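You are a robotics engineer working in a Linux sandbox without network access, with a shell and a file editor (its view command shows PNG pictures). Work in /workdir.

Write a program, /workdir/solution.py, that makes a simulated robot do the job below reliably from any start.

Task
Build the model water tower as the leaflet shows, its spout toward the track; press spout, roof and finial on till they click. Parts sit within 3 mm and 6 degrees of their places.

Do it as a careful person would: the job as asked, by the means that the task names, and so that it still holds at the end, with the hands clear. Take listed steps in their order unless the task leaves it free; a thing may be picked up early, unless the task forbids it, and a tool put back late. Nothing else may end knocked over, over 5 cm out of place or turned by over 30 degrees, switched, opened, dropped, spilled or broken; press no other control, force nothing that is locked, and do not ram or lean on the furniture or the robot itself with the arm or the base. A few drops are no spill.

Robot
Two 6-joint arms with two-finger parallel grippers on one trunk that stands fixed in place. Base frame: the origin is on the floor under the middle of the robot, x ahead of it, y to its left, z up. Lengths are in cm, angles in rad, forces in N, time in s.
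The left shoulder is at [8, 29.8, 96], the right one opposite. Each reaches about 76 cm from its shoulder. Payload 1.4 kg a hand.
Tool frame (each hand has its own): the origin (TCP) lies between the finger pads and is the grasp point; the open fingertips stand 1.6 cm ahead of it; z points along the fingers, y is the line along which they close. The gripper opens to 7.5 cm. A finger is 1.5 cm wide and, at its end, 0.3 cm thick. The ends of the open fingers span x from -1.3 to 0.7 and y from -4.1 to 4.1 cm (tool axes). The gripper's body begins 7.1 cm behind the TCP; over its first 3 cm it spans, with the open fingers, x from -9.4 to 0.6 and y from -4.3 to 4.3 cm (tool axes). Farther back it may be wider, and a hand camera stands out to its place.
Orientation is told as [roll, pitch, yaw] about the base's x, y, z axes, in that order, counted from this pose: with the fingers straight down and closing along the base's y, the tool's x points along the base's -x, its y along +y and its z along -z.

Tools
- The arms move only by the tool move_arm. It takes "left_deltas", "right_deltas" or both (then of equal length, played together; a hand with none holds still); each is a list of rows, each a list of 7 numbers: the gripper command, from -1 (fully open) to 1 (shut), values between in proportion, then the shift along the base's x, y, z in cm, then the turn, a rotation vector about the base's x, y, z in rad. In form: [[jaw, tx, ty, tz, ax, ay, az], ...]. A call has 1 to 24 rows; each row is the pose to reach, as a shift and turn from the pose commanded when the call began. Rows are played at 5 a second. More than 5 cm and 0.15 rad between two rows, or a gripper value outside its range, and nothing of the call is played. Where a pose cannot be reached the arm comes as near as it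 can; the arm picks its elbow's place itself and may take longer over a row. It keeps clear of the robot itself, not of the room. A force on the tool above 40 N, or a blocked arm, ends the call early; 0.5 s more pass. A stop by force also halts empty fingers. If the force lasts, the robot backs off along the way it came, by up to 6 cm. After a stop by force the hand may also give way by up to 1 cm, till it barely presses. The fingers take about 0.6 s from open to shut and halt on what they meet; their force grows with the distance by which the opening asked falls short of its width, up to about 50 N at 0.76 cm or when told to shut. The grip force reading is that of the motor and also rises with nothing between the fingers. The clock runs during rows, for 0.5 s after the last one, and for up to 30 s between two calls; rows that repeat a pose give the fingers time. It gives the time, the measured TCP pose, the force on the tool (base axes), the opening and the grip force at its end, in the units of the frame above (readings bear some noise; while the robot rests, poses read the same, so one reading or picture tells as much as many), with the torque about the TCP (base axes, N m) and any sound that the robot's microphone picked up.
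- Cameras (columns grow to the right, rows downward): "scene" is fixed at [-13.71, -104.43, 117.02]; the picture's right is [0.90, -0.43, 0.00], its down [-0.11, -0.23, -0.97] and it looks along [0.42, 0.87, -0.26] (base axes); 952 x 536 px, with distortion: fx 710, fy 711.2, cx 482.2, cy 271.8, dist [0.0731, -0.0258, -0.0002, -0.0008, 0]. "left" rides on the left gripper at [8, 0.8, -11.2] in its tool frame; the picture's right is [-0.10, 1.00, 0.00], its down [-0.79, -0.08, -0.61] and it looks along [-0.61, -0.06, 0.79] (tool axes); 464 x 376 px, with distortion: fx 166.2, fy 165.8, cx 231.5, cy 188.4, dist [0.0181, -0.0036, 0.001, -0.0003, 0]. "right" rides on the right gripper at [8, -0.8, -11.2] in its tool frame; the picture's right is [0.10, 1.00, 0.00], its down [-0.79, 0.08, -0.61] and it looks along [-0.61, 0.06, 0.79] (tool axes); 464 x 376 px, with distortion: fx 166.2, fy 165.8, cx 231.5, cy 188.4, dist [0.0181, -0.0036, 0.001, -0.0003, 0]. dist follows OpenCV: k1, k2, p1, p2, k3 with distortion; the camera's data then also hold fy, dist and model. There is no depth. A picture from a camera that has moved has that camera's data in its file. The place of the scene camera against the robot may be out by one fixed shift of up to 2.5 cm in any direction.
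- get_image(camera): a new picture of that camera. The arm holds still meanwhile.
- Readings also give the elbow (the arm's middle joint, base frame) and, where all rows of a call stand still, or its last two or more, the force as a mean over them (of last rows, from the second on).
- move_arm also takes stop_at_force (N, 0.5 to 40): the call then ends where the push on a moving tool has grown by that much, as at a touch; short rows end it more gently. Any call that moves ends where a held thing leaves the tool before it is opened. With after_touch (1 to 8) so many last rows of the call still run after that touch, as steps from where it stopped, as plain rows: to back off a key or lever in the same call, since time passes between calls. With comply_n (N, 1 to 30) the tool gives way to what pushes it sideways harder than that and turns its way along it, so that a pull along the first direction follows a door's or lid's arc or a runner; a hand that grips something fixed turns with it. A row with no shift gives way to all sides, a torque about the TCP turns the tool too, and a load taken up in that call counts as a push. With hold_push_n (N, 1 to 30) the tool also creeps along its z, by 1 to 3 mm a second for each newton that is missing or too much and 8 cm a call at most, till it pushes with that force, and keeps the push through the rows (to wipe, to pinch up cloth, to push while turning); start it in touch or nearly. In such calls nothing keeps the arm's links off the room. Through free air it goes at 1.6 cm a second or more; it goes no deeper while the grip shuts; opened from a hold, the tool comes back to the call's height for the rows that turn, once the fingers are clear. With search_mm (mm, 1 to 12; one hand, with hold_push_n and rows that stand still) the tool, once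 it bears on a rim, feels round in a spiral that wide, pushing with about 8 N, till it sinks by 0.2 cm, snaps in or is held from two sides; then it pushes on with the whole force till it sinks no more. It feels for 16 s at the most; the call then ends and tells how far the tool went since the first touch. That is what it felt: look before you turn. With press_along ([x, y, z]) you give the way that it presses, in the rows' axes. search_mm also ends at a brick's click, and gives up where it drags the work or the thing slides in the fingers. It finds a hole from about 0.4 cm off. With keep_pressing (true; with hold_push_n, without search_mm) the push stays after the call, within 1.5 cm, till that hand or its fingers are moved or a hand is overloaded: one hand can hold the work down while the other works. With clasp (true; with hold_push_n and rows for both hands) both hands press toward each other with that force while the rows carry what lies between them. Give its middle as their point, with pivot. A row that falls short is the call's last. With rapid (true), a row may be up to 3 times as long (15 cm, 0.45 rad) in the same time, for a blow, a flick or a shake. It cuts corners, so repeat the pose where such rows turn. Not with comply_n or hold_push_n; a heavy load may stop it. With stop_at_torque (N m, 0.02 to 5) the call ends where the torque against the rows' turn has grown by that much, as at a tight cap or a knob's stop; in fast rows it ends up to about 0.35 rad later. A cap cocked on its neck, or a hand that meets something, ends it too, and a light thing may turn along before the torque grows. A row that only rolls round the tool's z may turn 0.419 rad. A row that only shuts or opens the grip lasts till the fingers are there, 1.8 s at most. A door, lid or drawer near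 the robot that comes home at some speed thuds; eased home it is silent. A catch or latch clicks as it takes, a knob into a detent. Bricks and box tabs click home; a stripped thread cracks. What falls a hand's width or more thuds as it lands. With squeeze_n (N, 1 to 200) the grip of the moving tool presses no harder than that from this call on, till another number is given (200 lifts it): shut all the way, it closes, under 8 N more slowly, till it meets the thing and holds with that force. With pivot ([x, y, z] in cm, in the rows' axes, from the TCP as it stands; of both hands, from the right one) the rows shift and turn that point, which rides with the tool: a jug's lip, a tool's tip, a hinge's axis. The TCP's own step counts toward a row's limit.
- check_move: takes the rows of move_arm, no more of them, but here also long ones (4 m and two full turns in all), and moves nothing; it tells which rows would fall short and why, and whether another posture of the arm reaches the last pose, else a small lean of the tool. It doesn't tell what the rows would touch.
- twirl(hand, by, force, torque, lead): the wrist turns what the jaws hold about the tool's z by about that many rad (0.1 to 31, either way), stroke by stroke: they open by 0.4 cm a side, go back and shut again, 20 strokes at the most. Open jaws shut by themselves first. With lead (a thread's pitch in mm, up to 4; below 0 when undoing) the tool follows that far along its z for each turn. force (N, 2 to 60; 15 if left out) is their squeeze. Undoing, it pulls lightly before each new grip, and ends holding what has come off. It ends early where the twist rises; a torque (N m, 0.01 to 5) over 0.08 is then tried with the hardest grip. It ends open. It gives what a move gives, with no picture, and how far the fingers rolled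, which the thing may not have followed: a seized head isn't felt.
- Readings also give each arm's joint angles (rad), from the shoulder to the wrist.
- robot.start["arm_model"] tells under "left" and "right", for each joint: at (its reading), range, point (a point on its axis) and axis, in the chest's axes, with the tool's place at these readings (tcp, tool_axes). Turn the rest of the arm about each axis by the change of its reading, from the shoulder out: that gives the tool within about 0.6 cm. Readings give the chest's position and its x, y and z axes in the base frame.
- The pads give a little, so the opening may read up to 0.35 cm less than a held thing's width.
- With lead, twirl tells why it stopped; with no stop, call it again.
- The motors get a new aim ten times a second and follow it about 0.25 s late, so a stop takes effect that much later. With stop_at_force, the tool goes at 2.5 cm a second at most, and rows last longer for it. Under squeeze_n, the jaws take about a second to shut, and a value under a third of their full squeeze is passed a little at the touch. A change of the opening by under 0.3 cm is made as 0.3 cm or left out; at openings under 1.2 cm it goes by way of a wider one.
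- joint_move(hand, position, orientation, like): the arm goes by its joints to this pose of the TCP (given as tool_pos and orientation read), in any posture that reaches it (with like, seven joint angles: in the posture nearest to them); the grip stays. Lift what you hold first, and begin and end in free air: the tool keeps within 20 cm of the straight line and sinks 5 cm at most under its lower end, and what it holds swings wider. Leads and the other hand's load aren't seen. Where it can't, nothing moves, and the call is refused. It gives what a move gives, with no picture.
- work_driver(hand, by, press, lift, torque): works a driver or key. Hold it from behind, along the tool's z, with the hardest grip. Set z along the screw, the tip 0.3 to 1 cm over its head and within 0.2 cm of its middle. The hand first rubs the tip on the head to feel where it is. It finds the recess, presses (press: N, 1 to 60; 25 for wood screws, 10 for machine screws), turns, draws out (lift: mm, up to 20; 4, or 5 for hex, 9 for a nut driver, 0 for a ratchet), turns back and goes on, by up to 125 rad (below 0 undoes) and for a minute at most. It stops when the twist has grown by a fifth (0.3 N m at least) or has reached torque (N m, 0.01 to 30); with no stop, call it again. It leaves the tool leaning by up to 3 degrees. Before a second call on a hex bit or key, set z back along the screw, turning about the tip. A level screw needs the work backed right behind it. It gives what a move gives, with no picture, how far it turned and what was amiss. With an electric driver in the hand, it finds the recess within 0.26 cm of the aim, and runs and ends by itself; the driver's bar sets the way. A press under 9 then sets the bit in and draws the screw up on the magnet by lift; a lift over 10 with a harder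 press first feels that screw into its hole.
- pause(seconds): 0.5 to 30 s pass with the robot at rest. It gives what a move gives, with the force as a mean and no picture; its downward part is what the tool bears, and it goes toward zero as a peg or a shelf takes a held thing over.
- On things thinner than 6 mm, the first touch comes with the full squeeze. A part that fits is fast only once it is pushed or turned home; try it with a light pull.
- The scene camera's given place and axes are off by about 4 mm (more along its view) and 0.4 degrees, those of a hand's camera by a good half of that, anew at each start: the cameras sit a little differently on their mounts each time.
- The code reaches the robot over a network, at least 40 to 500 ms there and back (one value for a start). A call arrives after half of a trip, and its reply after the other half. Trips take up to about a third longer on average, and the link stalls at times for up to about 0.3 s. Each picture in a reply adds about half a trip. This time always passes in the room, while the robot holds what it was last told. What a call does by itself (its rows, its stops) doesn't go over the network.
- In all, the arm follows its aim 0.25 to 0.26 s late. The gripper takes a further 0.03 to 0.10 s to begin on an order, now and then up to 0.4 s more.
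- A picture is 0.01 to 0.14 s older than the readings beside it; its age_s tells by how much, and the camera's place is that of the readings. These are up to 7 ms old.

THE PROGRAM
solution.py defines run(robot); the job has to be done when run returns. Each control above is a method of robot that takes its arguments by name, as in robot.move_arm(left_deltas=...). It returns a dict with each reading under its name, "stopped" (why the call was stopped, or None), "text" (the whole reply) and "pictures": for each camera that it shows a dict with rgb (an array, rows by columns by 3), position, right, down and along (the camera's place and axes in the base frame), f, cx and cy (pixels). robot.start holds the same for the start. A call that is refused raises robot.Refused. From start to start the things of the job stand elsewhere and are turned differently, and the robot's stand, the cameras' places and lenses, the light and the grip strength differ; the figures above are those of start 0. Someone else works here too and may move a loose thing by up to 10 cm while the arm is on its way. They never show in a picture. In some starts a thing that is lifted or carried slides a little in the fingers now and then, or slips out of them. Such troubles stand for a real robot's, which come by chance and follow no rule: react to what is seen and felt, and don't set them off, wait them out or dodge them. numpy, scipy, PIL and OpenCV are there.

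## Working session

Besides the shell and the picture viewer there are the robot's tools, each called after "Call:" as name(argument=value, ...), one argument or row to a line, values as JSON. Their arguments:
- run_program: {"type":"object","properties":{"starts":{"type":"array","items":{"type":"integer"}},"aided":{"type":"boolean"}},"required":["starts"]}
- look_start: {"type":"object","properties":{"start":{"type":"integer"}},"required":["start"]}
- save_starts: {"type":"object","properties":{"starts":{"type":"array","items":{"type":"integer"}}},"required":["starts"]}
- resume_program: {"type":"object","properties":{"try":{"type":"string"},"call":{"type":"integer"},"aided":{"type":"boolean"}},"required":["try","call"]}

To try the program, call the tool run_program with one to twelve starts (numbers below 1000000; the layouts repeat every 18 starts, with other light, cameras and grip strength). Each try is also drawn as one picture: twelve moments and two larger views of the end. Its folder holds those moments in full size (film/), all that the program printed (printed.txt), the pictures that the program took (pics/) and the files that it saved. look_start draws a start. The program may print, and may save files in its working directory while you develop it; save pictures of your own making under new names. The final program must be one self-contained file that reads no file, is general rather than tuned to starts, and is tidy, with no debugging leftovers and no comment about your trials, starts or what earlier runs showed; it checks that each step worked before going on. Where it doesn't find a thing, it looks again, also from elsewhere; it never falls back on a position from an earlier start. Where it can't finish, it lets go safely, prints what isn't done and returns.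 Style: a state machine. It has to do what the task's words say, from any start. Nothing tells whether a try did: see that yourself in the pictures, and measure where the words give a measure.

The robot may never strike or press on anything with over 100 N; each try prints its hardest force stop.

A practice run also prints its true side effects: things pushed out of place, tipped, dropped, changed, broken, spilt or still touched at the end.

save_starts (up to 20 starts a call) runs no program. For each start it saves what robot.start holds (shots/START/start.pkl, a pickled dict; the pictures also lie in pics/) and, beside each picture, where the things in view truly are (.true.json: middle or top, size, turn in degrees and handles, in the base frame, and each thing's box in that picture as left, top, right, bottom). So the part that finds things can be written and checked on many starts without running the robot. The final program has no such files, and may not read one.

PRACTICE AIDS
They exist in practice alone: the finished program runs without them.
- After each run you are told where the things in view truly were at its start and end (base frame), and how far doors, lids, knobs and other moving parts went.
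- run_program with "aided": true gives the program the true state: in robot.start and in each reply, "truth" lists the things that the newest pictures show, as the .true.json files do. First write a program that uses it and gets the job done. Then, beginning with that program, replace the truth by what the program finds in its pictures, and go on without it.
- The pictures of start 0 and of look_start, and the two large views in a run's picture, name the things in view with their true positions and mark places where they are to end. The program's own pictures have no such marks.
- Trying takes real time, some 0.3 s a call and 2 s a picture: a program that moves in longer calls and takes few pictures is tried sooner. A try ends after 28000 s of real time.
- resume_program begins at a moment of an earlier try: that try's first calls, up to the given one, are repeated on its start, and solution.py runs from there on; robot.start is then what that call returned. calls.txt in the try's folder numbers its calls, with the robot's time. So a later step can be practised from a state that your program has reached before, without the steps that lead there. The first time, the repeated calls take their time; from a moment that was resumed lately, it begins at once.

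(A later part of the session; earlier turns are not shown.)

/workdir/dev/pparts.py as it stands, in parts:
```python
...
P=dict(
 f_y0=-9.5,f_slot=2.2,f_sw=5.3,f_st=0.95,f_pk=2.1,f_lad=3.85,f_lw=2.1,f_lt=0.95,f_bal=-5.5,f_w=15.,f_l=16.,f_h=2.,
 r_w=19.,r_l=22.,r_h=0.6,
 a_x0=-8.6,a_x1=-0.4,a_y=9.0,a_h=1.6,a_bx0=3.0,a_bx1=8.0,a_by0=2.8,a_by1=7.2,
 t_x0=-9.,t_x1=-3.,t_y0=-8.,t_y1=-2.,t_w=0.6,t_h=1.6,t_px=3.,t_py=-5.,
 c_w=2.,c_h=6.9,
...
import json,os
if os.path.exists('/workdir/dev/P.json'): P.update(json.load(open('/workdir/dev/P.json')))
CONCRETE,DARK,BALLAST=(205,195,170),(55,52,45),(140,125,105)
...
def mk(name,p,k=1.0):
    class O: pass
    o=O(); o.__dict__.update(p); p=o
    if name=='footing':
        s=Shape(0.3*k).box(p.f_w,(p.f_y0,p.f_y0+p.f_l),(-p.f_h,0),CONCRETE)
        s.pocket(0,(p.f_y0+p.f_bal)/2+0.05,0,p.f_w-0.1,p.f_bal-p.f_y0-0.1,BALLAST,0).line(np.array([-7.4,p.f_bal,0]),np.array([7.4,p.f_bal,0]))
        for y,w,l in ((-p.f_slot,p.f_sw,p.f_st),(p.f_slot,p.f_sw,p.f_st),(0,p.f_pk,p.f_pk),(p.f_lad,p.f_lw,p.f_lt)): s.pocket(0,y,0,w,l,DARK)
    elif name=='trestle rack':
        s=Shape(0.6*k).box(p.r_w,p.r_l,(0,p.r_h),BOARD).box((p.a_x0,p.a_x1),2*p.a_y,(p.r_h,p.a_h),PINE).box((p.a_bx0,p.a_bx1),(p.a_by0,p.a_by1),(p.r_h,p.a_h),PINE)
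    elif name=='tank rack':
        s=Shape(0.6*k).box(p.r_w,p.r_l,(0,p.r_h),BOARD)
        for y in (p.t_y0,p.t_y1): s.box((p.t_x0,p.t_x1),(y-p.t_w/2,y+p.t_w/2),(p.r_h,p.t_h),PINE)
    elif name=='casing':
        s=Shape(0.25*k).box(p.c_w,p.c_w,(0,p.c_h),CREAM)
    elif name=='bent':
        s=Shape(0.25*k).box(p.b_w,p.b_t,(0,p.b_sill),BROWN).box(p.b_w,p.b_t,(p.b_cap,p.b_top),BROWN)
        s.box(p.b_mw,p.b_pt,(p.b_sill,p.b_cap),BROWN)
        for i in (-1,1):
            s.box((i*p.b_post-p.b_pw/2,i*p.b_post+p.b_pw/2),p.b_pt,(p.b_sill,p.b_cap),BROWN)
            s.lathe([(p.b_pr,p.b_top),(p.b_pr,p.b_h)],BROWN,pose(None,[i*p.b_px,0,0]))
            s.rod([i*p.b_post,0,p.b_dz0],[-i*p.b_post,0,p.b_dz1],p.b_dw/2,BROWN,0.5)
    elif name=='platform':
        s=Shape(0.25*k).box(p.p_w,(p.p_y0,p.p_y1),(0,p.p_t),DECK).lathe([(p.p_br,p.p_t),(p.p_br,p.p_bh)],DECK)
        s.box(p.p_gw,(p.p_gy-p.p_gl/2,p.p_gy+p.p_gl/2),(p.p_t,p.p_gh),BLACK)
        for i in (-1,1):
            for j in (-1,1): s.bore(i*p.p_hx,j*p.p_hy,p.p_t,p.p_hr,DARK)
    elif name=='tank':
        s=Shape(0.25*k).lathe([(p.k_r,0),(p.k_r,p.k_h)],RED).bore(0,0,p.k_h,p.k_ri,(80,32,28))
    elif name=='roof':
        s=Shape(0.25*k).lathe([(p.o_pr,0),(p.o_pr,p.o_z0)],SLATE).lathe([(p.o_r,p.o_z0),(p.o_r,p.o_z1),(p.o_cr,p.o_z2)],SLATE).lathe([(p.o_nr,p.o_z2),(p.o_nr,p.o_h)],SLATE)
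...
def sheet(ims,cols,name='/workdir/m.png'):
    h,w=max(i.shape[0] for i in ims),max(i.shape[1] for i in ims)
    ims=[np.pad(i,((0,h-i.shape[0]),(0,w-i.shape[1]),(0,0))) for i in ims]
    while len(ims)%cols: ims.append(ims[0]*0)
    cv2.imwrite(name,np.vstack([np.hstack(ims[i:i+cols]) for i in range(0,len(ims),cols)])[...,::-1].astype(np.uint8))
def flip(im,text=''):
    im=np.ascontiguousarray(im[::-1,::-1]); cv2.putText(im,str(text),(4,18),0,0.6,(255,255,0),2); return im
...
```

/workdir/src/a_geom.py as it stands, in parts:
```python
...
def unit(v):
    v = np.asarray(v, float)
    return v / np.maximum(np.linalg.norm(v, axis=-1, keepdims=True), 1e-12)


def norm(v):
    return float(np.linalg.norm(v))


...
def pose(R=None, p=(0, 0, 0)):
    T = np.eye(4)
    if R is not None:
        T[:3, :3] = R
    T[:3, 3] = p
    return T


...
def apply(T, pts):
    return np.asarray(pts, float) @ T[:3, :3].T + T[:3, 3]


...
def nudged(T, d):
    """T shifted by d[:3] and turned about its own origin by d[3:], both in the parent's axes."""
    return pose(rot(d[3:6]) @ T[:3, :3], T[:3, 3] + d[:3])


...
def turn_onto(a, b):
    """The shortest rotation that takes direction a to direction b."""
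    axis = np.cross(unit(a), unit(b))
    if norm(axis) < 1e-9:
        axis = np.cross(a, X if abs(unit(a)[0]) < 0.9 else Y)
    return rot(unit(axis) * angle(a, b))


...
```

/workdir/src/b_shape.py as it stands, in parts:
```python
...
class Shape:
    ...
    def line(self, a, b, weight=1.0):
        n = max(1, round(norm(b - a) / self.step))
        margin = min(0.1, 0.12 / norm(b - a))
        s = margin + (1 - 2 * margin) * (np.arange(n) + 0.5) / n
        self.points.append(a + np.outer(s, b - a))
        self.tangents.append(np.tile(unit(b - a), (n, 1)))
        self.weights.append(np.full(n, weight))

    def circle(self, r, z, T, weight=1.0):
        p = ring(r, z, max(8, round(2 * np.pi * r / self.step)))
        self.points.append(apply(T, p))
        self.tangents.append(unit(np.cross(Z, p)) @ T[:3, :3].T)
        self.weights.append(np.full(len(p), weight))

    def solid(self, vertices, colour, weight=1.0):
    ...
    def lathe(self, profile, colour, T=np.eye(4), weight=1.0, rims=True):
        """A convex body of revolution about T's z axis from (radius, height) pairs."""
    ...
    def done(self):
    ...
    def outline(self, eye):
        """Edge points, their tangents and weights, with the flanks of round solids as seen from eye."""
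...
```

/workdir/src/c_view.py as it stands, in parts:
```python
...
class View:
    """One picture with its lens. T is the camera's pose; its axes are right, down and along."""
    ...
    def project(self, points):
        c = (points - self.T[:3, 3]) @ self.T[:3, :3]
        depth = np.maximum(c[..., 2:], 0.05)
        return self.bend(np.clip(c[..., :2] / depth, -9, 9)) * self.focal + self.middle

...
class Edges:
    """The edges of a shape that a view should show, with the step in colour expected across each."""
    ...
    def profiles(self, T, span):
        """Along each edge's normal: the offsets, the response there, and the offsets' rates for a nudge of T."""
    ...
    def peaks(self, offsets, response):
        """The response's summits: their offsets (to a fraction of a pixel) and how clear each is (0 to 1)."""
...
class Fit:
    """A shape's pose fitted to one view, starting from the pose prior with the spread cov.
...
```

View /workdir/m.png

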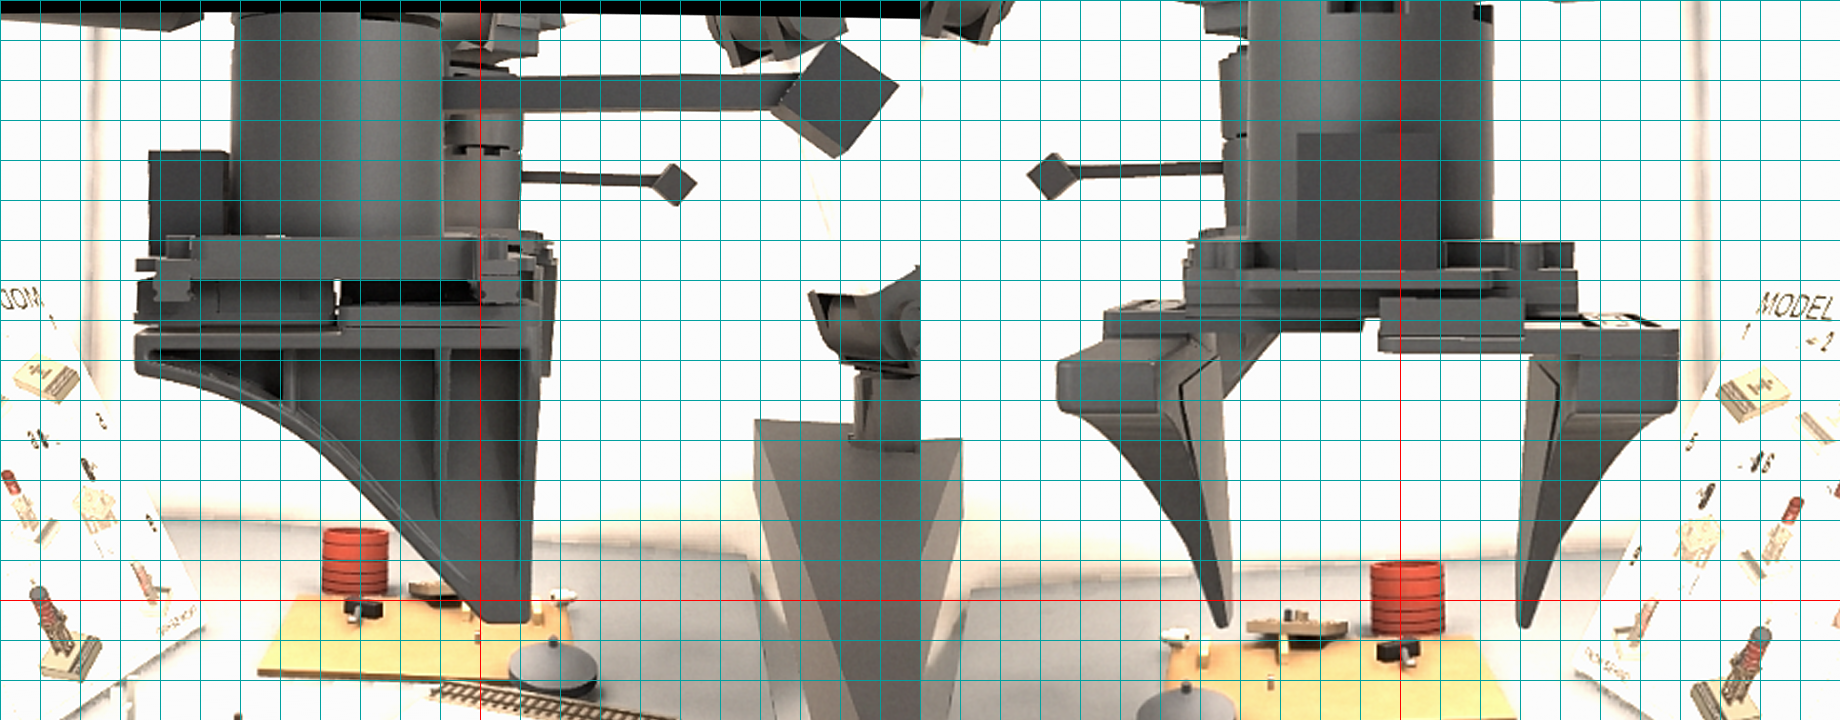

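```bash
cd /workdir/dev; cat >> pparts.py <<'E'
for k,v in dict(g_xf=0.62,g_xf2=0.62,g_xb=-0.5,g_xb2=-4.65,g_tz=1.55,g_t0=0.3,g_t1=0.65,g_t2=1.9,g_i0=0.0,g_i2=0.15,g_ib=0.15,g_xb1=-2.0,g_i1=0.05).items(): P.setdefault(k,v)
GRIP=(52,52,55)
def mkhand(p,w,edges=True):
    class O: pass
    o=O(); o.__dict__.update(p); p=o
    s=Shape(0.3); h=w/2
    for i in (-1,1):
        def sec(z,xf,xb,yi,yo,yb=None): return [[xf,i*(h+yi),z],[xb,i*(h+(yi if yb is None else yb)),z],[xf,i*(h+yo),z],[xb,i*(h+yo),z]]
        xm=p.g_xf+(p.g_xf2-p.g_xf)*p.g_tz/(p.g_tz+2.85)
        a=sec(p.g_tz,p.g_xf,p.g_xb,p.g_i0,p.g_t0); b=sec(0,xm,p.g_xb1,p.g_i1,p.g_t1); c=sec(-2.85,p.g_xf2,p.g_xb2,p.g_i2,p.g_t2,p.g_ib)
        s.solid(np.array(a+b),GRIP,1.0*edges).solid(np.array(b+c),GRIP,1.0*edges)
        s.solid(np.array(c+sec(-4.6,0.65,-9.3,0.3,3.2)+sec(-6,0.65,-9.3,0.3,3.2)),GRIP,0)
    s.box((-9.4,0.7),8.8,(-8.2,-5.8),GRIP,0).lathe([(2.8,-20),(2.8,-8.2)],GRIP,pose(None,[-4.4,0,0]),0)
    return s.done()
E
cat > ba.py <<'E'
from pparts import *
import pickle,time
from scipy.spatial import cKDTree
def skew(r): return np.array([[0,-r[2],r[1]],[r[2],0,-r[0]],[-r[1],r[0],0]])
def carry(r):
    "nudge about a -> nudge about a+r"
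    A=np.eye(6); A[:3,3:]=-skew(r); return A
rng=np.random.default_rng(0)
def load(path,idx=None):
    log=pickle.load(open(path,'rb')); vs=[]
    for i,e in enumerate(log):
        if idx is not None and i not in idx: continue
        if e['cam']=='scene': continue
        v=View(e['pic']); v.e=e; v.i=i; v.T0=v.T.copy(); v.mount=inv(e['T'])@v.T; v.objs=[]; v.f0=v.focal.copy(); v.m0=v.middle.copy()
        A=carry(v.T[:3,3]-e['T'][:3,3]); v.cov=A@np.diag([.5,.5,.5,.05,.05,.05])**2@A.T
        v.hand=mkhand(P,e['w'],False); vs.append(v)
    return vs
def blockers(v): return [(v.hand,v.T@inv(v.mount),0.3)] if getattr(v,'hand',None) else []
def ba(views,objs,free,widths,intr=False,verbose=True,hide=(),psig=0.3,builder=None):
    """objs: id->dict(name,T,T0,cov)"""
    builder=builder or (lambda o,p: mk(o['name'],p))
    ids=list(objs); nv=len(views); P0=dict(P)
    N=6*nv+6*len(ids)+len(free)+3
    for width in widths:
        cache={}
        def shp(i,k=None):
            key=(objs[i]['name'],objs[i].get('arg'),k)
            if key not in cache: cache[key]=builder(objs[i],P if k is None else {**P,k:P[k]+0.004})
            return cache[key]
        H=np.zeros((N,N)); g=np.zeros(N); st={}
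        for a,v in enumerate(views):
            v.res={}
            for i in v.objs:
                o=objs[i]; s=shp(i)
                scene=[(shp(j),objs[j]['T']) for j in ids if j!=i and objs[j].get('run')==o.get('run')]+list(hide)
                e=Edges(v,s,o['T'],scene,blockers(v))
                if len(e.uv)<8: continue
                off,resp,rates=e.profiles(o['T'],max(4,math.ceil(width*2.5))); fine,clear=e.peaks(off,resp)
                tr=clear/(1+(fine/width)**2/2)**2; c=tr.argmax(1); r=np.arange(len(c)); found=fine[r,c]; w=tr[r,c]*e.weights/0.4**2
                v.res[i]=(e,tr[r,c],found)
                J=np.zeros((len(r),N)); b=6*nv+6*ids.index(i)
                J[:,b:b+6]=rates; J[:,6*a:6*a+6]=-rates@carry(o['T'][:3,3]-v.T[:3,3])
                eye=apply(inv(o['T']),v.T[:3,3]); pts,tan,_=s.outline(eye); _,me=cKDTree(pts).query(e.local)
                for k,key in enumerate(free):
                    if key[0]!=o['key'] and not (key[0]=='r' and o['key'] in 'at'): continue
                    p2,t2,_=shp(i,key).outline(eye)
                    f=lambda p,t: np.hstack([p,0.5*t[:,:1]*t,0.5*t[:,1:2]*t,0.5*t[:,2:]*t])
                    _,nn=cKDTree(f(p2,t2)).query(f(pts[me],tan[me])); d=p2[nn]-pts[me]; d-=tan[me]*(d*tan[me]).sum(1,keepdims=True)
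                    d[np.linalg.norm(d,axis=1)>0.06]=0
                    J[:,6*nv+6*len(ids)+k]=((d/0.004)@o['T'][:3,:3].T*rates[:,:3]).sum(1)
                if intr:
                    J[:,-3]=((e.uv-v.middle)*e.normals).sum(1); J[:,-2:]=e.normals
                u=np.flatnonzero(np.abs(J).sum(0)); Ju=J[:,u]
                H[np.ix_(u,u)]+=(Ju.T*w)@Ju; g[u]+=Ju.T@(w*found)
                q=st.setdefault(o['name'],np.zeros(4)); q+=[e.weights.sum(),e.weights@tr[r,c],w@found**2,w.sum()]
            W=np.linalg.inv(v.cov); H[6*a:6*a+6,6*a:6*a+6]+=W; g[6*a:6*a+6]+=W@gap(v.T,v.T0)
        for k,i in enumerate(ids):
            b=6*nv+6*k; W=np.linalg.inv(objs[i]['cov']); H[b:b+6,b:b+6]+=W; g[b:b+6]+=W@gap(objs[i]['T'],objs[i]['T0'])
        b=6*nv+6*len(ids)
        for k,key in enumerate(free): H[b+k,b+k]+=1/psig**2; g[b+k]+=(P0[key]-P[key])/psig**2
        H[-3:,-3:]+=np.diag([1/0.02**2,1/4,1/4])
        d=np.linalg.solve(H,g)*1.4
        for a,v in enumerate(views):
            v.T=nudged(v.T,d[6*a:6*a+6]); v.focal=v.focal*(1+d[-3]); v.middle=v.middle+d[-2:]
        for k,i in enumerate(ids): objs[i]['T']=nudged(objs[i]['T'],d[6*nv+6*k:][:6])
        for k,key in enumerate(free): P[key]+=d[b+k]
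    C=np.linalg.inv(H)
    for a,v in enumerate(views): v.post=C[6*a:6*a+6,6*a:6*a+6]
    if verbose:
        print({k:'%.2f rms %.2f'%(q[1]/q[0],(q[2]/q[3])**.5) for k,q in st.items()})
        print(' '.join('%s=%.3f(%.3f)'%(k,P[k],C[b+j,b+j]**.5) for j,k in enumerate(free)))
        if intr: print('intr',views[0].focal/views[0].f0,views[0].middle-views[0].m0)
KEY={'footing':'f','trestle rack':'a','tank rack':'t','casing':'c','bent':'b','platform':'p','tank':'k','roof':'o','finial':'n','spout':'s','ladder':'l','hand':'g'}
def obj(name,T,sd,**kw): return dict(name=name,key=KEY[name],T=T.copy(),T0=T.copy(),cov=np.diag(np.array(sd,float)**2),**kw)
def show(v,objs,sc=2,box=None):
    im=cv2.resize(v.rgb.astype(np.uint8),None,fx=sc,fy=sc,interpolation=cv2.INTER_CUBIC)
    for i,(e,tr,found) in v.res.items():
        for uv,t in zip(e.uv,tr): cv2.circle(im,tuple(int(x) for x in np.rint((uv+.5)*sc*16-8)),16,(0,255,0) if t>0.5 else (255,255,0) if t>.2 else (255,0,255),-1,cv2.LINE_AA,4)
    if box is not None:
        box=np.clip(box,0,999); im=im[int(box[1]*sc):int(box[3]*sc),int(box[0]*sc):int(box[2]*sc)]
    return flip(im,v.i)
def savep(): json.dump({k:round(float(v),4) for k,v in P.items()},open('/workdir/dev/P.json','w'))
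E
cat > t3.py <<'E'
from ba import *
vs=load('/workdir/runs/005_start4/log.pkl',[0,1,2,3,4,6,7,9,39,40,42,43,45])
objs={'f':obj('footing',pose(rot(Z*np.radians(-167)),[31.5,-9.4,74])@pose(None,[0,1.5,0]),[.03,.03,.001,1e-4,1e-4,.005])}
F=mk('footing',P)
for v in vs:
    T=objs['f']['T']; A=carry(T[:3,3]-v.T[:3,3]); f=Fit(v,F,T,A@v.cov@A.T,[],blockers(v),rng); v.T=T@inv(f.T)@v.T; v.objs=['f']
free=['f_y0','f_slot','f_sw','f_st','f_pk','f_lad','f_lw','f_lt','f_bal']
ba(vs,objs,free,[3,3,2,2,1.5,1.5,1,1,.7,.7,.5,.5])
ba(vs,objs,free+['f_l','f_h'],[.7,.7,.5,.5,.5],intr=True)
for v in vs:
    e=v.e; g=gap(e['T'],v.T@inv(v.mount)); R=e['T'][:3,:3]
    print(v.i,e['hand'],g[:3],np.degrees(g[3:]),'tool:',g[:3]@R,np.degrees(g[3:]@R),e['q'])
sheet([show(v,objs,2,[60,20,400,240]) for v in vs[:5]+vs[9:10]],3)
E
python3 t3.py
```

```text
{'footing': '0.79 rms 0.19'}
f_y0=-9.807(0.003) f_slot=2.106(0.002) f_sw=5.261(0.010) f_st=0.859(0.004) f_pk=2.056(0.006) f_lad=3.707(0.004) f_lw=2.057(0.013) f_lt=0.861(0.007) f_bal=-5.550(0.004)
{'footing': '0.80 rms 0.18'}
f_y0=-9.776(0.008) f_slot=2.104(0.002) f_sw=5.261(0.010) f_st=0.858(0.004) f_pk=2.056(0.006) f_lad=3.704(0.004) f_lw=2.056(0.013) f_lt=0.860(0.007) f_bal=-5.538(0.005) f_l=15.969(0.009) f_h=1.925(0.009)
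intr [0.995 0.995] [-0.433 -0.914]
0 right [ 0.093  0.252 -0.187] [-0.393  0.676 -0.486] tool: [-0.23   0.138  0.188] [-0.115  0.771  0.49 ] [0.679 0.653 1.707 0.778 1.567 0.002]
1 right [-0.119 -0.021 -0.181] [-0.73   0.211 -0.495] tool: [0.008 0.12  0.181] [-0.287  0.703  0.494] [ 0.838  0.574  1.843  0.726  1.573 -0.84 ]
2 right [-0.043 -0.303 -0.183] [-0.554  0.037 -0.449] tool: [0.126 0.278 0.183] [-0.487  0.266  0.45 ] [ 0.892  0.4    2.124  0.618  1.571 -1.682]
3 right [ 0.01  -0.091 -0.393] [-1.555 -0.457 -0.474] tool: [-0.066  0.063  0.393] [-1.167  1.212  0.151] [ 1.119  0.372  2.072  0.756  1.878 -1.45 ]
4 right [-0.079  0.229 -0.22 ] [-0.604  0.733 -0.447] tool: [-0.059  0.155  0.282] [-0.191  0.826  0.619] [ 0.583  0.157  2.269  0.312  1.29  -0.55 ]
6 right [ 0.142  0.54  -0.225] [-0.278  1.188 -0.364] tool: [-0.415  0.345  0.268] [-0.452  1.113  0.421] [ 0.112  0.208  1.944  0.922  1.513 -0.525]
7 right [-0.355  0.394 -0.202] [-0.588  0.478 -0.62 ] tool: [-0.363  0.362  0.242] [-0.403  0.589  0.67 ] [ 0.215  0.094  2.073  0.974  1.482 -1.326]
9 right [ 0.046  0.677 -0.218] [ 0.179  1.088 -0.509] tool: [-0.201  0.55   0.405] [-0.31   0.828  0.833] [-0.15  -0.276  2.485  0.468  1.196 -0.606]
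39 left [-0.629  0.188  2.983] [ 3.518  0.284 -0.154] tool: [ 0.481  0.513 -2.972] [-3.308 -1.233  0.131] [0.618 0.611 1.78  0.77  1.587 1.054]
40 left [-0.32  -0.517  0.022] [-1.359 -1.107  0.725] tool: [-0.6   -0.099 -0.025] [-1.54  -0.816 -0.75 ] [ 0.96   0.583  1.831  0.703  1.587 -1.   ]
42 left [-1.222 -0.54   2.257] [ 1.459 -0.927  1.483] tool: [-0.865 -0.006 -2.476] [ 1.132  1.545 -1.233] [ 1.114  0.377  2.054  0.681  1.768 -1.55 ]
43 left [ 0.163 -0.339  0.125] [-2.348 -0.967 -0.856] tool: [-0.368 -0.134  0.059] [ 1.318 -2.323  0.218] [0.792 0.206 2.285 0.15  1.599 0.028]
45 left [-0.131 -0.334  0.309] [-1.551 -1.657 -0.011] tool: [-0.438 -0.136 -0.117] [-1.431 -1.589  0.76 ] [ 0.7    0.269  2.182  0.342  1.215 -0.787]
```

View /workdir/m.png

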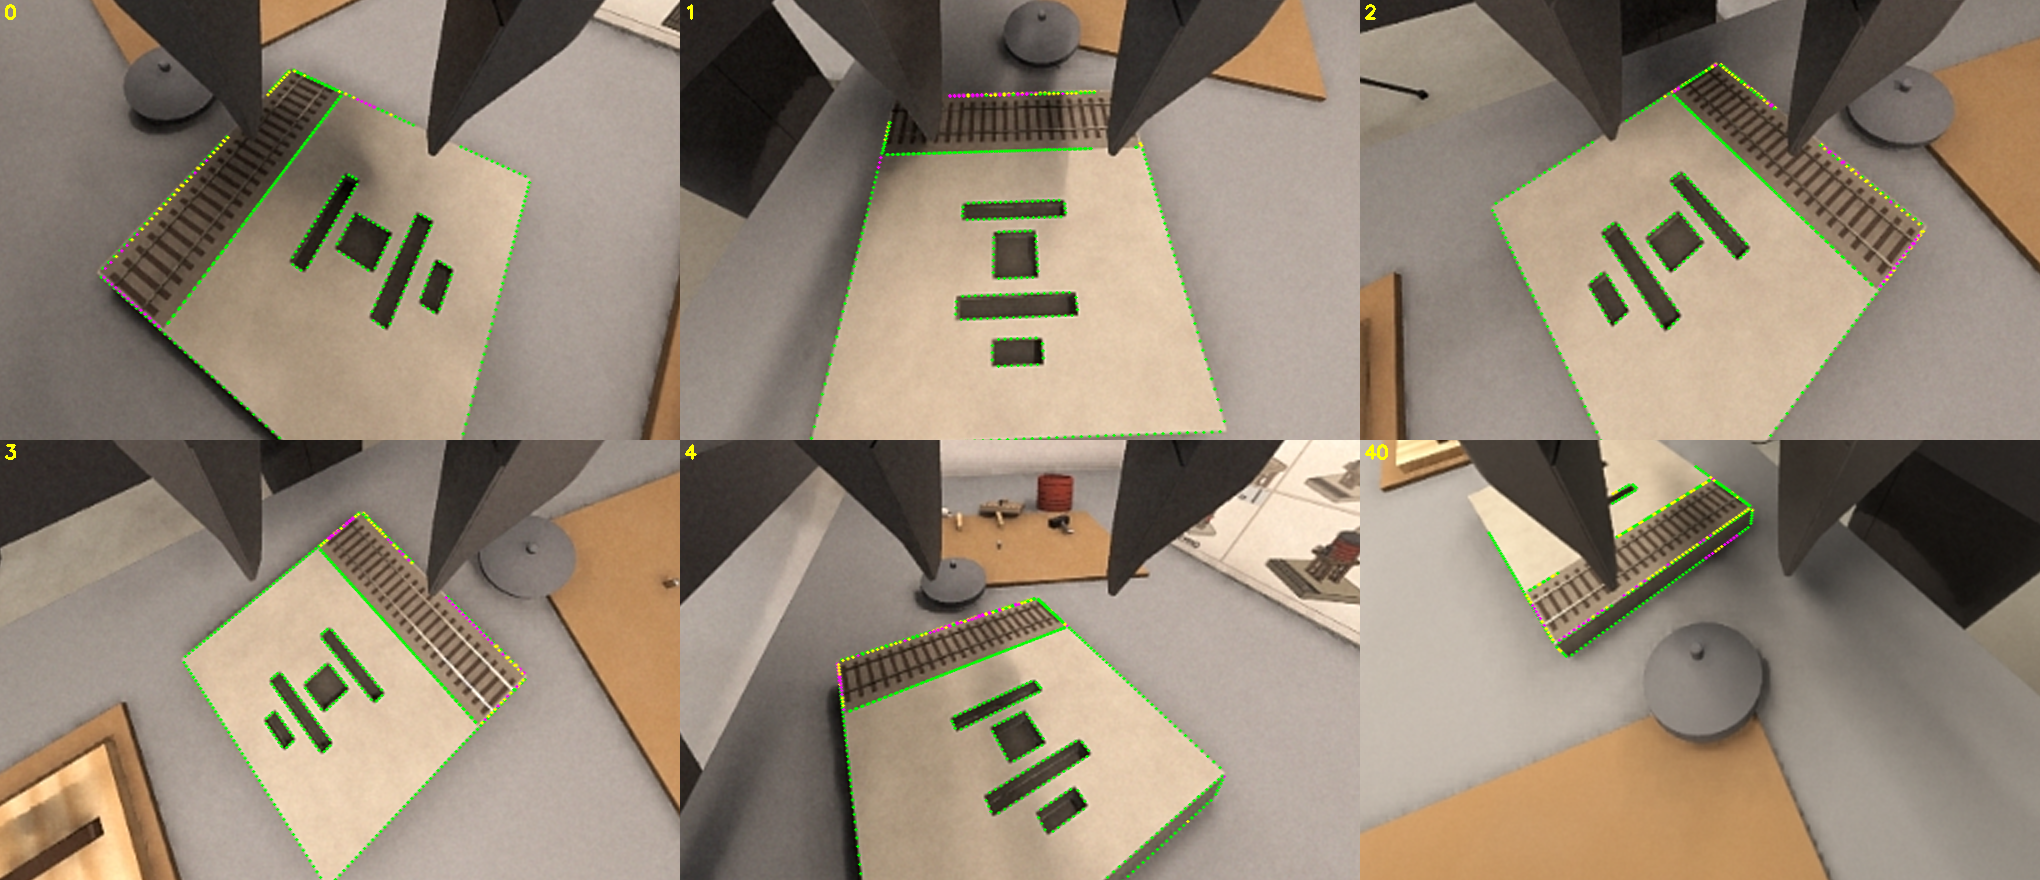

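```bash
cd /workdir/dev; cat > t4.py <<'E'
from ba import *
P.update(f_y0=-9.8,f_slot=2.1,f_sw=5.26,f_st=.86,f_pk=2.06,f_lad=3.7,f_lw=2.06,f_lt=.86,f_bal=-5.55); savep()
vs=load('/workdir/runs/005_start4/log.pkl')
B=Shape(0.6).box(19,22,(0,.6),BOARD).done()
ims=[]
for idx,T in (((7,10),pose(rot(Z*np.radians(-88)),[37.6,-33.1,72])),((30,33,47,50),pose(rot(Z*np.radians(-98)),[41.2,13.8,72]))):
  for i in idx:
    v=vs[i]; A=carry(T[:3,3]-v.T[:3,3]); f=Fit(v,B,T,A@v.cov@A.T*.3,[],blockers(v),rng); print(i,f.match,gap(T,f.T))
    s=1/25; g=np.stack(np.meshgrid(np.arange(-12,12,s),np.arange(12,-12,-s),[1.6]),-1)[:,:,0]
    im=cv2.remap(v.rgb,v.project(apply(f.T,g)).astype(np.float32),None,cv2.INTER_CUBIC)
    for k in range(0,25,2):
        c=(0,160,160) if k!=12 else (255,0,0); cv2.line(im,(k*25,0),(k*25,900),c,1);cv2.line(im,(0,k*25),(1000,k*25),c,1)
    ims.append(np.clip(im,0,255))
sheet(ims,3)
E
python3 t4.py
```

```text
7 0.8593747525570501 [ 0.61   0.147 -0.071  0.004 -0.014  0.016]
10 0.8760353987427538 [ 0.044 -0.662 -0.049 -0.012 -0.014  0.012]
30 0.8375988211893581 [-0.094  0.227  0.235  0.025  0.043  0.   ]
33 0.8571831642807501 [-0.137  0.171 -0.218  0.004  0.045 -0.003]
47 0.3642895191604983 [-0.679 -0.126 -0.192 -0.003  0.021 -0.012]
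50 0.5267809651623749 [-0.293  0.926 -0.884  0.026  0.037 -0.003]
```

View /workdir/m.png

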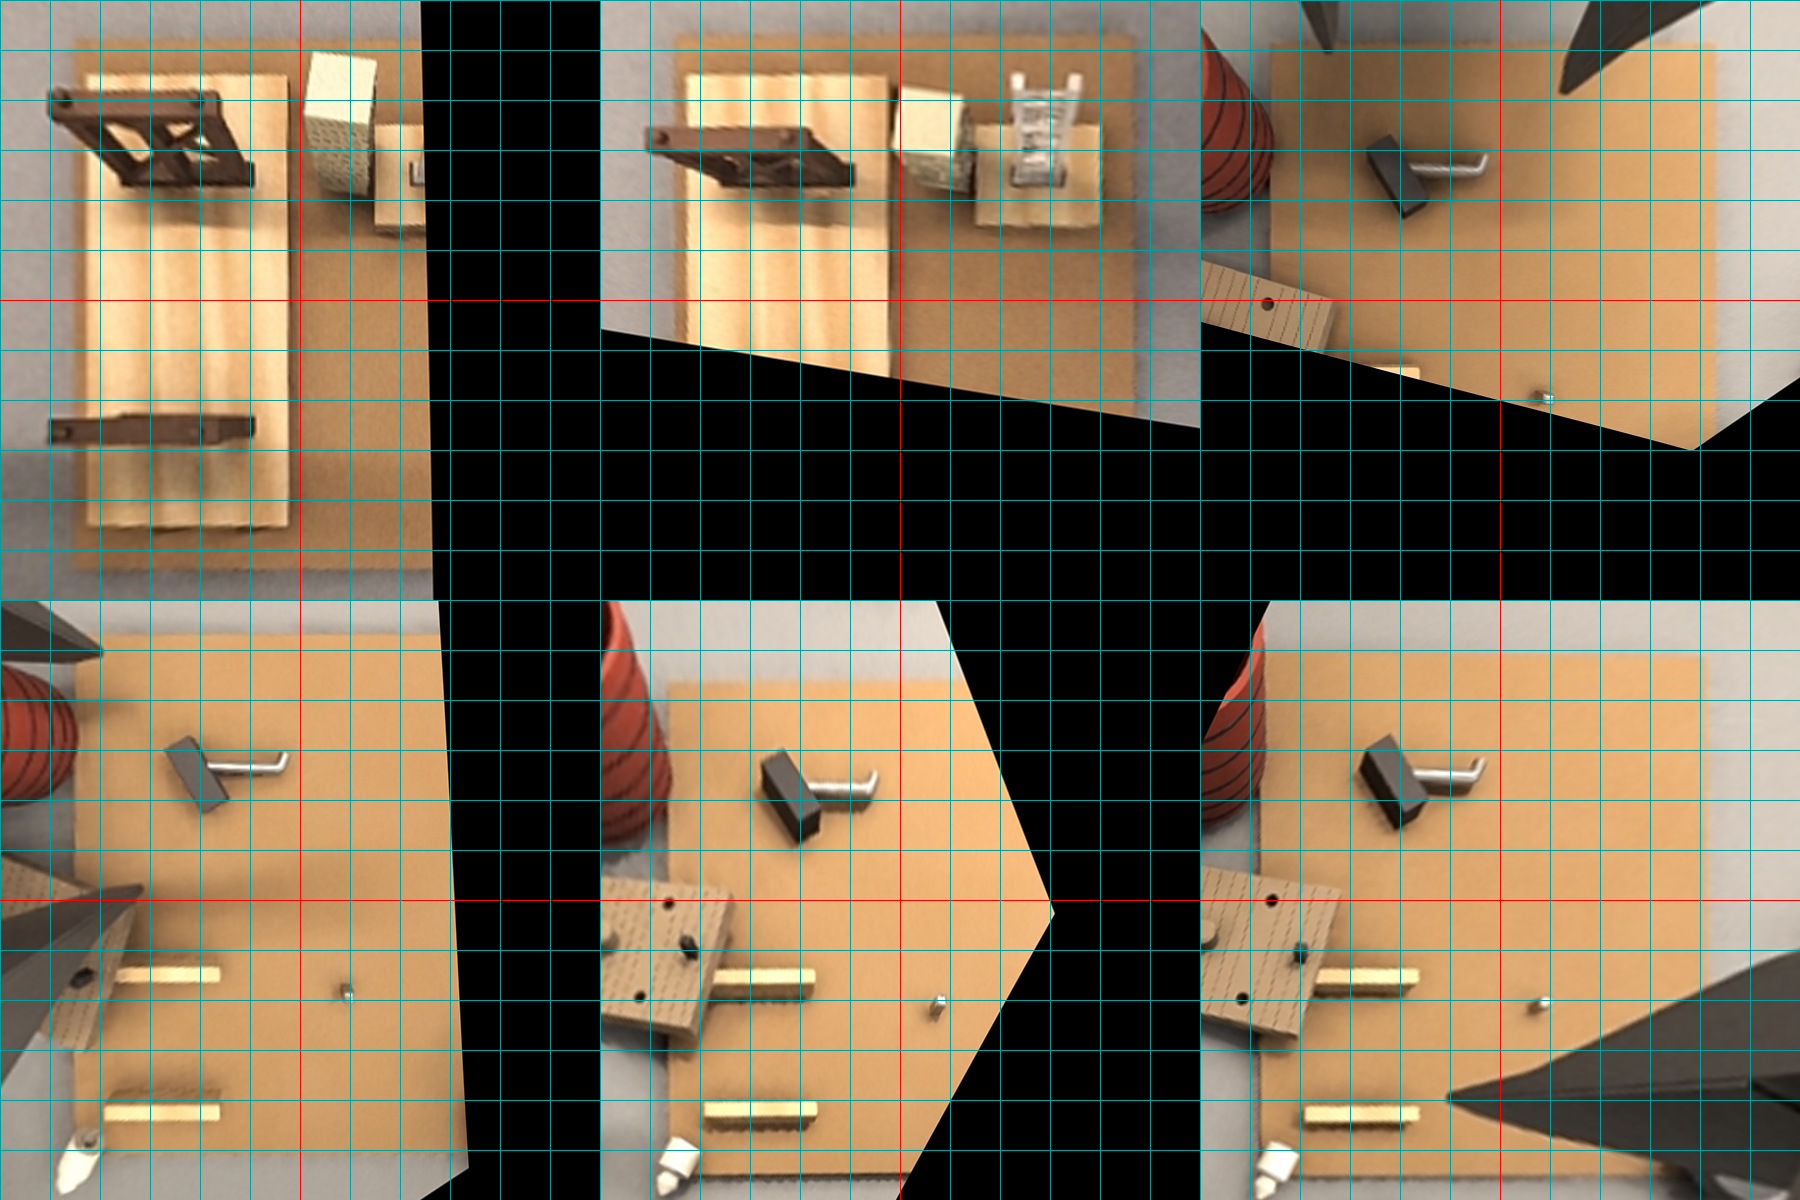

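```bash
cd /workdir/dev; cat > t5.py <<'E'
from ba import *
P.update(a_x0=-8.5,a_x1=-.5,a_by0=3,a_by1=7,t_x0=-7.8,t_x1=-3.2,t_y0=-8.5,t_y1=-3.,t_w=.55)
vs=load('/workdir/runs/005_start4/log.pkl')
flat=[.05,.05,.001,1e-4,1e-4,.008]; free6=[.5,.5,.5,.3,.3,.3]
Rz=lambda d: rot(Z*np.radians(d))
objs={'f':obj('footing',pose(Rz(-167),[31.5,-9.4,74])@pose(None,[0,1.8,0]),flat),
 'a':obj('trestle rack',pose(Rz(-88),[37.6,-33.1,72]),flat),'t':obj('tank rack',pose(Rz(-98),[41.2,13.8,72]),flat)}
S={k:mk(o['name'],P) for k,o in objs.items()}
parts={'c':obj('casing',pose(Rz(-96),[43.3,-34.7,72.6]),[.1,.1,.01,.001,.001,.05]),
 'b1':obj('bent',pose(Rz(-88),[32.4,-28.9,72.8]),[.1,.1,.03,.03,.01,.02]),'b2':obj('bent',pose(Rz(-88),[42.4,-28.4,72.8]),[.1,.1,.03,.03,.01,.02]),
 'l':obj('ladder',pose(Rz(-88),[42.8,-38.4,72.8]),[.1,.1,.03,.03,.03,.02])}
def place(name,R,c): s=mk(name,P); return pose(R,np.array(c)-R@s.centre)
# rough poses
parts['p']=obj('platform',place('platform',Rz(-25)@rot(X*-.22),[41,25,73.7]),free6)
parts['k']=obj('tank',place('tank',rot(X*-.1),[49.3,25.1,74.8]),[.3,.3,.1,.1,.1,.001])
parts['o']=obj('roof',place('roof',rot(unit([.7,-.7,0])*.22),[30.8,4.9,74.2]),[.3,.3,.1,.1,.1,.001])
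Tt=objs['t']['T']
d=Tt[:3,:3]@unit([-.45,-.9,0]); parts['n']=obj('finial',place('finial',turn_onto(Z,d),[31.7,24.3,73.25]),[.3,.3,.05,.2,.2,.2])
z=Tt[:3,:3]@unit([.5,-.866,0]); y=Tt[:3,:3]@-unit([.866,.5,0]); R=np.column_stack([np.cross(y,z),y,z]); parts['s']=obj('spout',pose(R,apply(Tt,[-4.8,6.2,1.2])),[.3,.3,.01,.002,.002,.2])
PS={k:mk(o['name'],P) for k,o in parts.items()}
hide=[(PS[k],o['T']) for k,o in parts.items()]
for v in vs:
    cand=[]
    for k,o in objs.items():
        e=Edges(v,S[k],o['T'],hide,blockers(v))
        if e.weights.sum()>25: cand.append((e.weights.sum(),k))
    cov=v.cov*.4
    for _,k in sorted(cand)[::-1]:
        T=objs[k]['T']; A=carry(T[:3,3]-v.T[:3,3]); f=Fit(v,S[k],T,A@cov@A.T,hide,blockers(v),rng)
        if f.match>.5:
            v.T=T@inv(f.T)@v.T; cov=np.linalg.inv(np.linalg.inv(cov)+A.T@f.info@A/10); 
        v.objs.append(k)
ba(vs,objs,[],[2,1.5,1],hide=hide)
for k,o in parts.items():
    cand=sorted([(Edges(v,PS[k],o['T'],[],blockers(v)).weights.sum()/norm(v.T[:3,3]-o['T'][:3,3]),v.i) for v in vs])[::-1]
    fs=[Fit(vs[i],PS[k],o['T'],o['cov'],[],blockers(vs[i]),rng) for _,i in cand[:5]]
    f=max(fs,key=lambda f:f.match); print(k,['%.2f'%f.match for f in fs],gap(o['T'],f.T)); o['T']=f.T
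    for w,i in cand[:16]:
        if norm(vs[i].T[:3,3]-o['T'][:3,3])<32 and w>0.2*cand[0][0]: vs[i].objs.append(k)
objs.update(parts)
ba(vs,objs,[],[3,2,1.5,1])
pickle.dump((vs,objs),open('ba5.pkl','wb')); savep()
E
cat > sh.py <<'E'
from ba import *
def closeups(vs,objs,keys,n=4,px=400):
    ims=[]
    for k in keys:
        s=mk(objs[k]['name'],P); c=apply(objs[k]['T'],s.centre)
        vv=sorted([v for v in vs if k in v.res],key=lambda v:-v.res[k][0].weights.sum()/norm(v.T[:3,3]-c))
        vv=vv[:2*n:2] if len(vv)>=2*n else vv[:n]
        for v in vv:
            uv=v.project(apply(objs[k]['T'],s.vertices)); m=(uv.max(0)+uv.min(0))/2; h=int((uv.max(0)-uv.min(0)).max()*.6)+3; m=m.astype(int)
            ims.append(show(v,objs,max(1,px//(2*h)),[m[0]-h,m[1]-h,m[0]+h,m[1]+h]))
    sheet(ims,max(n,4))
if __name__=='__main__':
    vs,objs=pickle.load(open(sys.argv[1],'rb')); closeups(vs,objs,sys.argv[2].split(','),int(sys.argv[3]))
E
time python3 t5.py; python3 sh.py ba5.pkl b1,l,p,k,o,n,s,c 2
```

```text
{'footing': '0.88 rms 0.27', 'trestle rack': '0.81 rms 0.32', 'tank rack': '0.83 rms 0.33'}

c ['0.56', '0.63', '0.49', '0.50', '0.48'] [ 0.022 -0.1   -0.001  0.    -0.     0.004]
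b1 ['0.49', '0.47', '0.52', '0.54', '0.65'] [ 0.07   0.021  0.001  0.    -0.003 -0.007]
b2 ['0.46', '0.55', '0.54', '0.52', '0.56'] [ 0.203  0.033 -0.001  0.012 -0.015  0.01 ]
l ['0.31', '0.28', '0.36', '0.40', '0.35'] [ 0.286 -0.109  0.004 -0.002 -0.006  0.023]
p ['0.51', '0.48', '0.41', '0.43', '0.56'] [ 0.111 -0.036 -0.161 -0.048 -0.026  0.007]
k ['0.61', '0.54', '0.67', '0.60', '0.78'] [0.133 0.003 0.307 0.01  0.033 0.   ]
o ['0.54', '0.59', '0.61', '0.46', '0.46'] [-0.139  0.122  0.043  0.044  0.107  0.   ]
n ['0.69', '0.72', '0.77', '0.91', '0.89'] [ 0.017  0.074  0.021 -0.01  -0.014 -0.019]
s ['0.50', '0.51', '0.58', '0.59', '0.61'] [ 0.115  0.138 -0.003  0.001  0.     0.014]
{'footing': '0.88 rms 0.28', 'trestle rack': '0.81 rms 0.33', 'tank rack': '0.81 rms 0.36', 'roof': '0.68 rms 0.42', 'bent': '0.62 rms 0.55', 'casing': '0.76 rms 0.36', 'ladder': '0.49 rms 0.58', 'platform': '0.66 rms 0.49', 'tank': '0.76 rms 0.48', 'finial': '0.84 rms 0.34', 'spout': '0.74 rms 0.49'}

real	0m9.948s
user	0m12.869s
sys	0m1.179s
```

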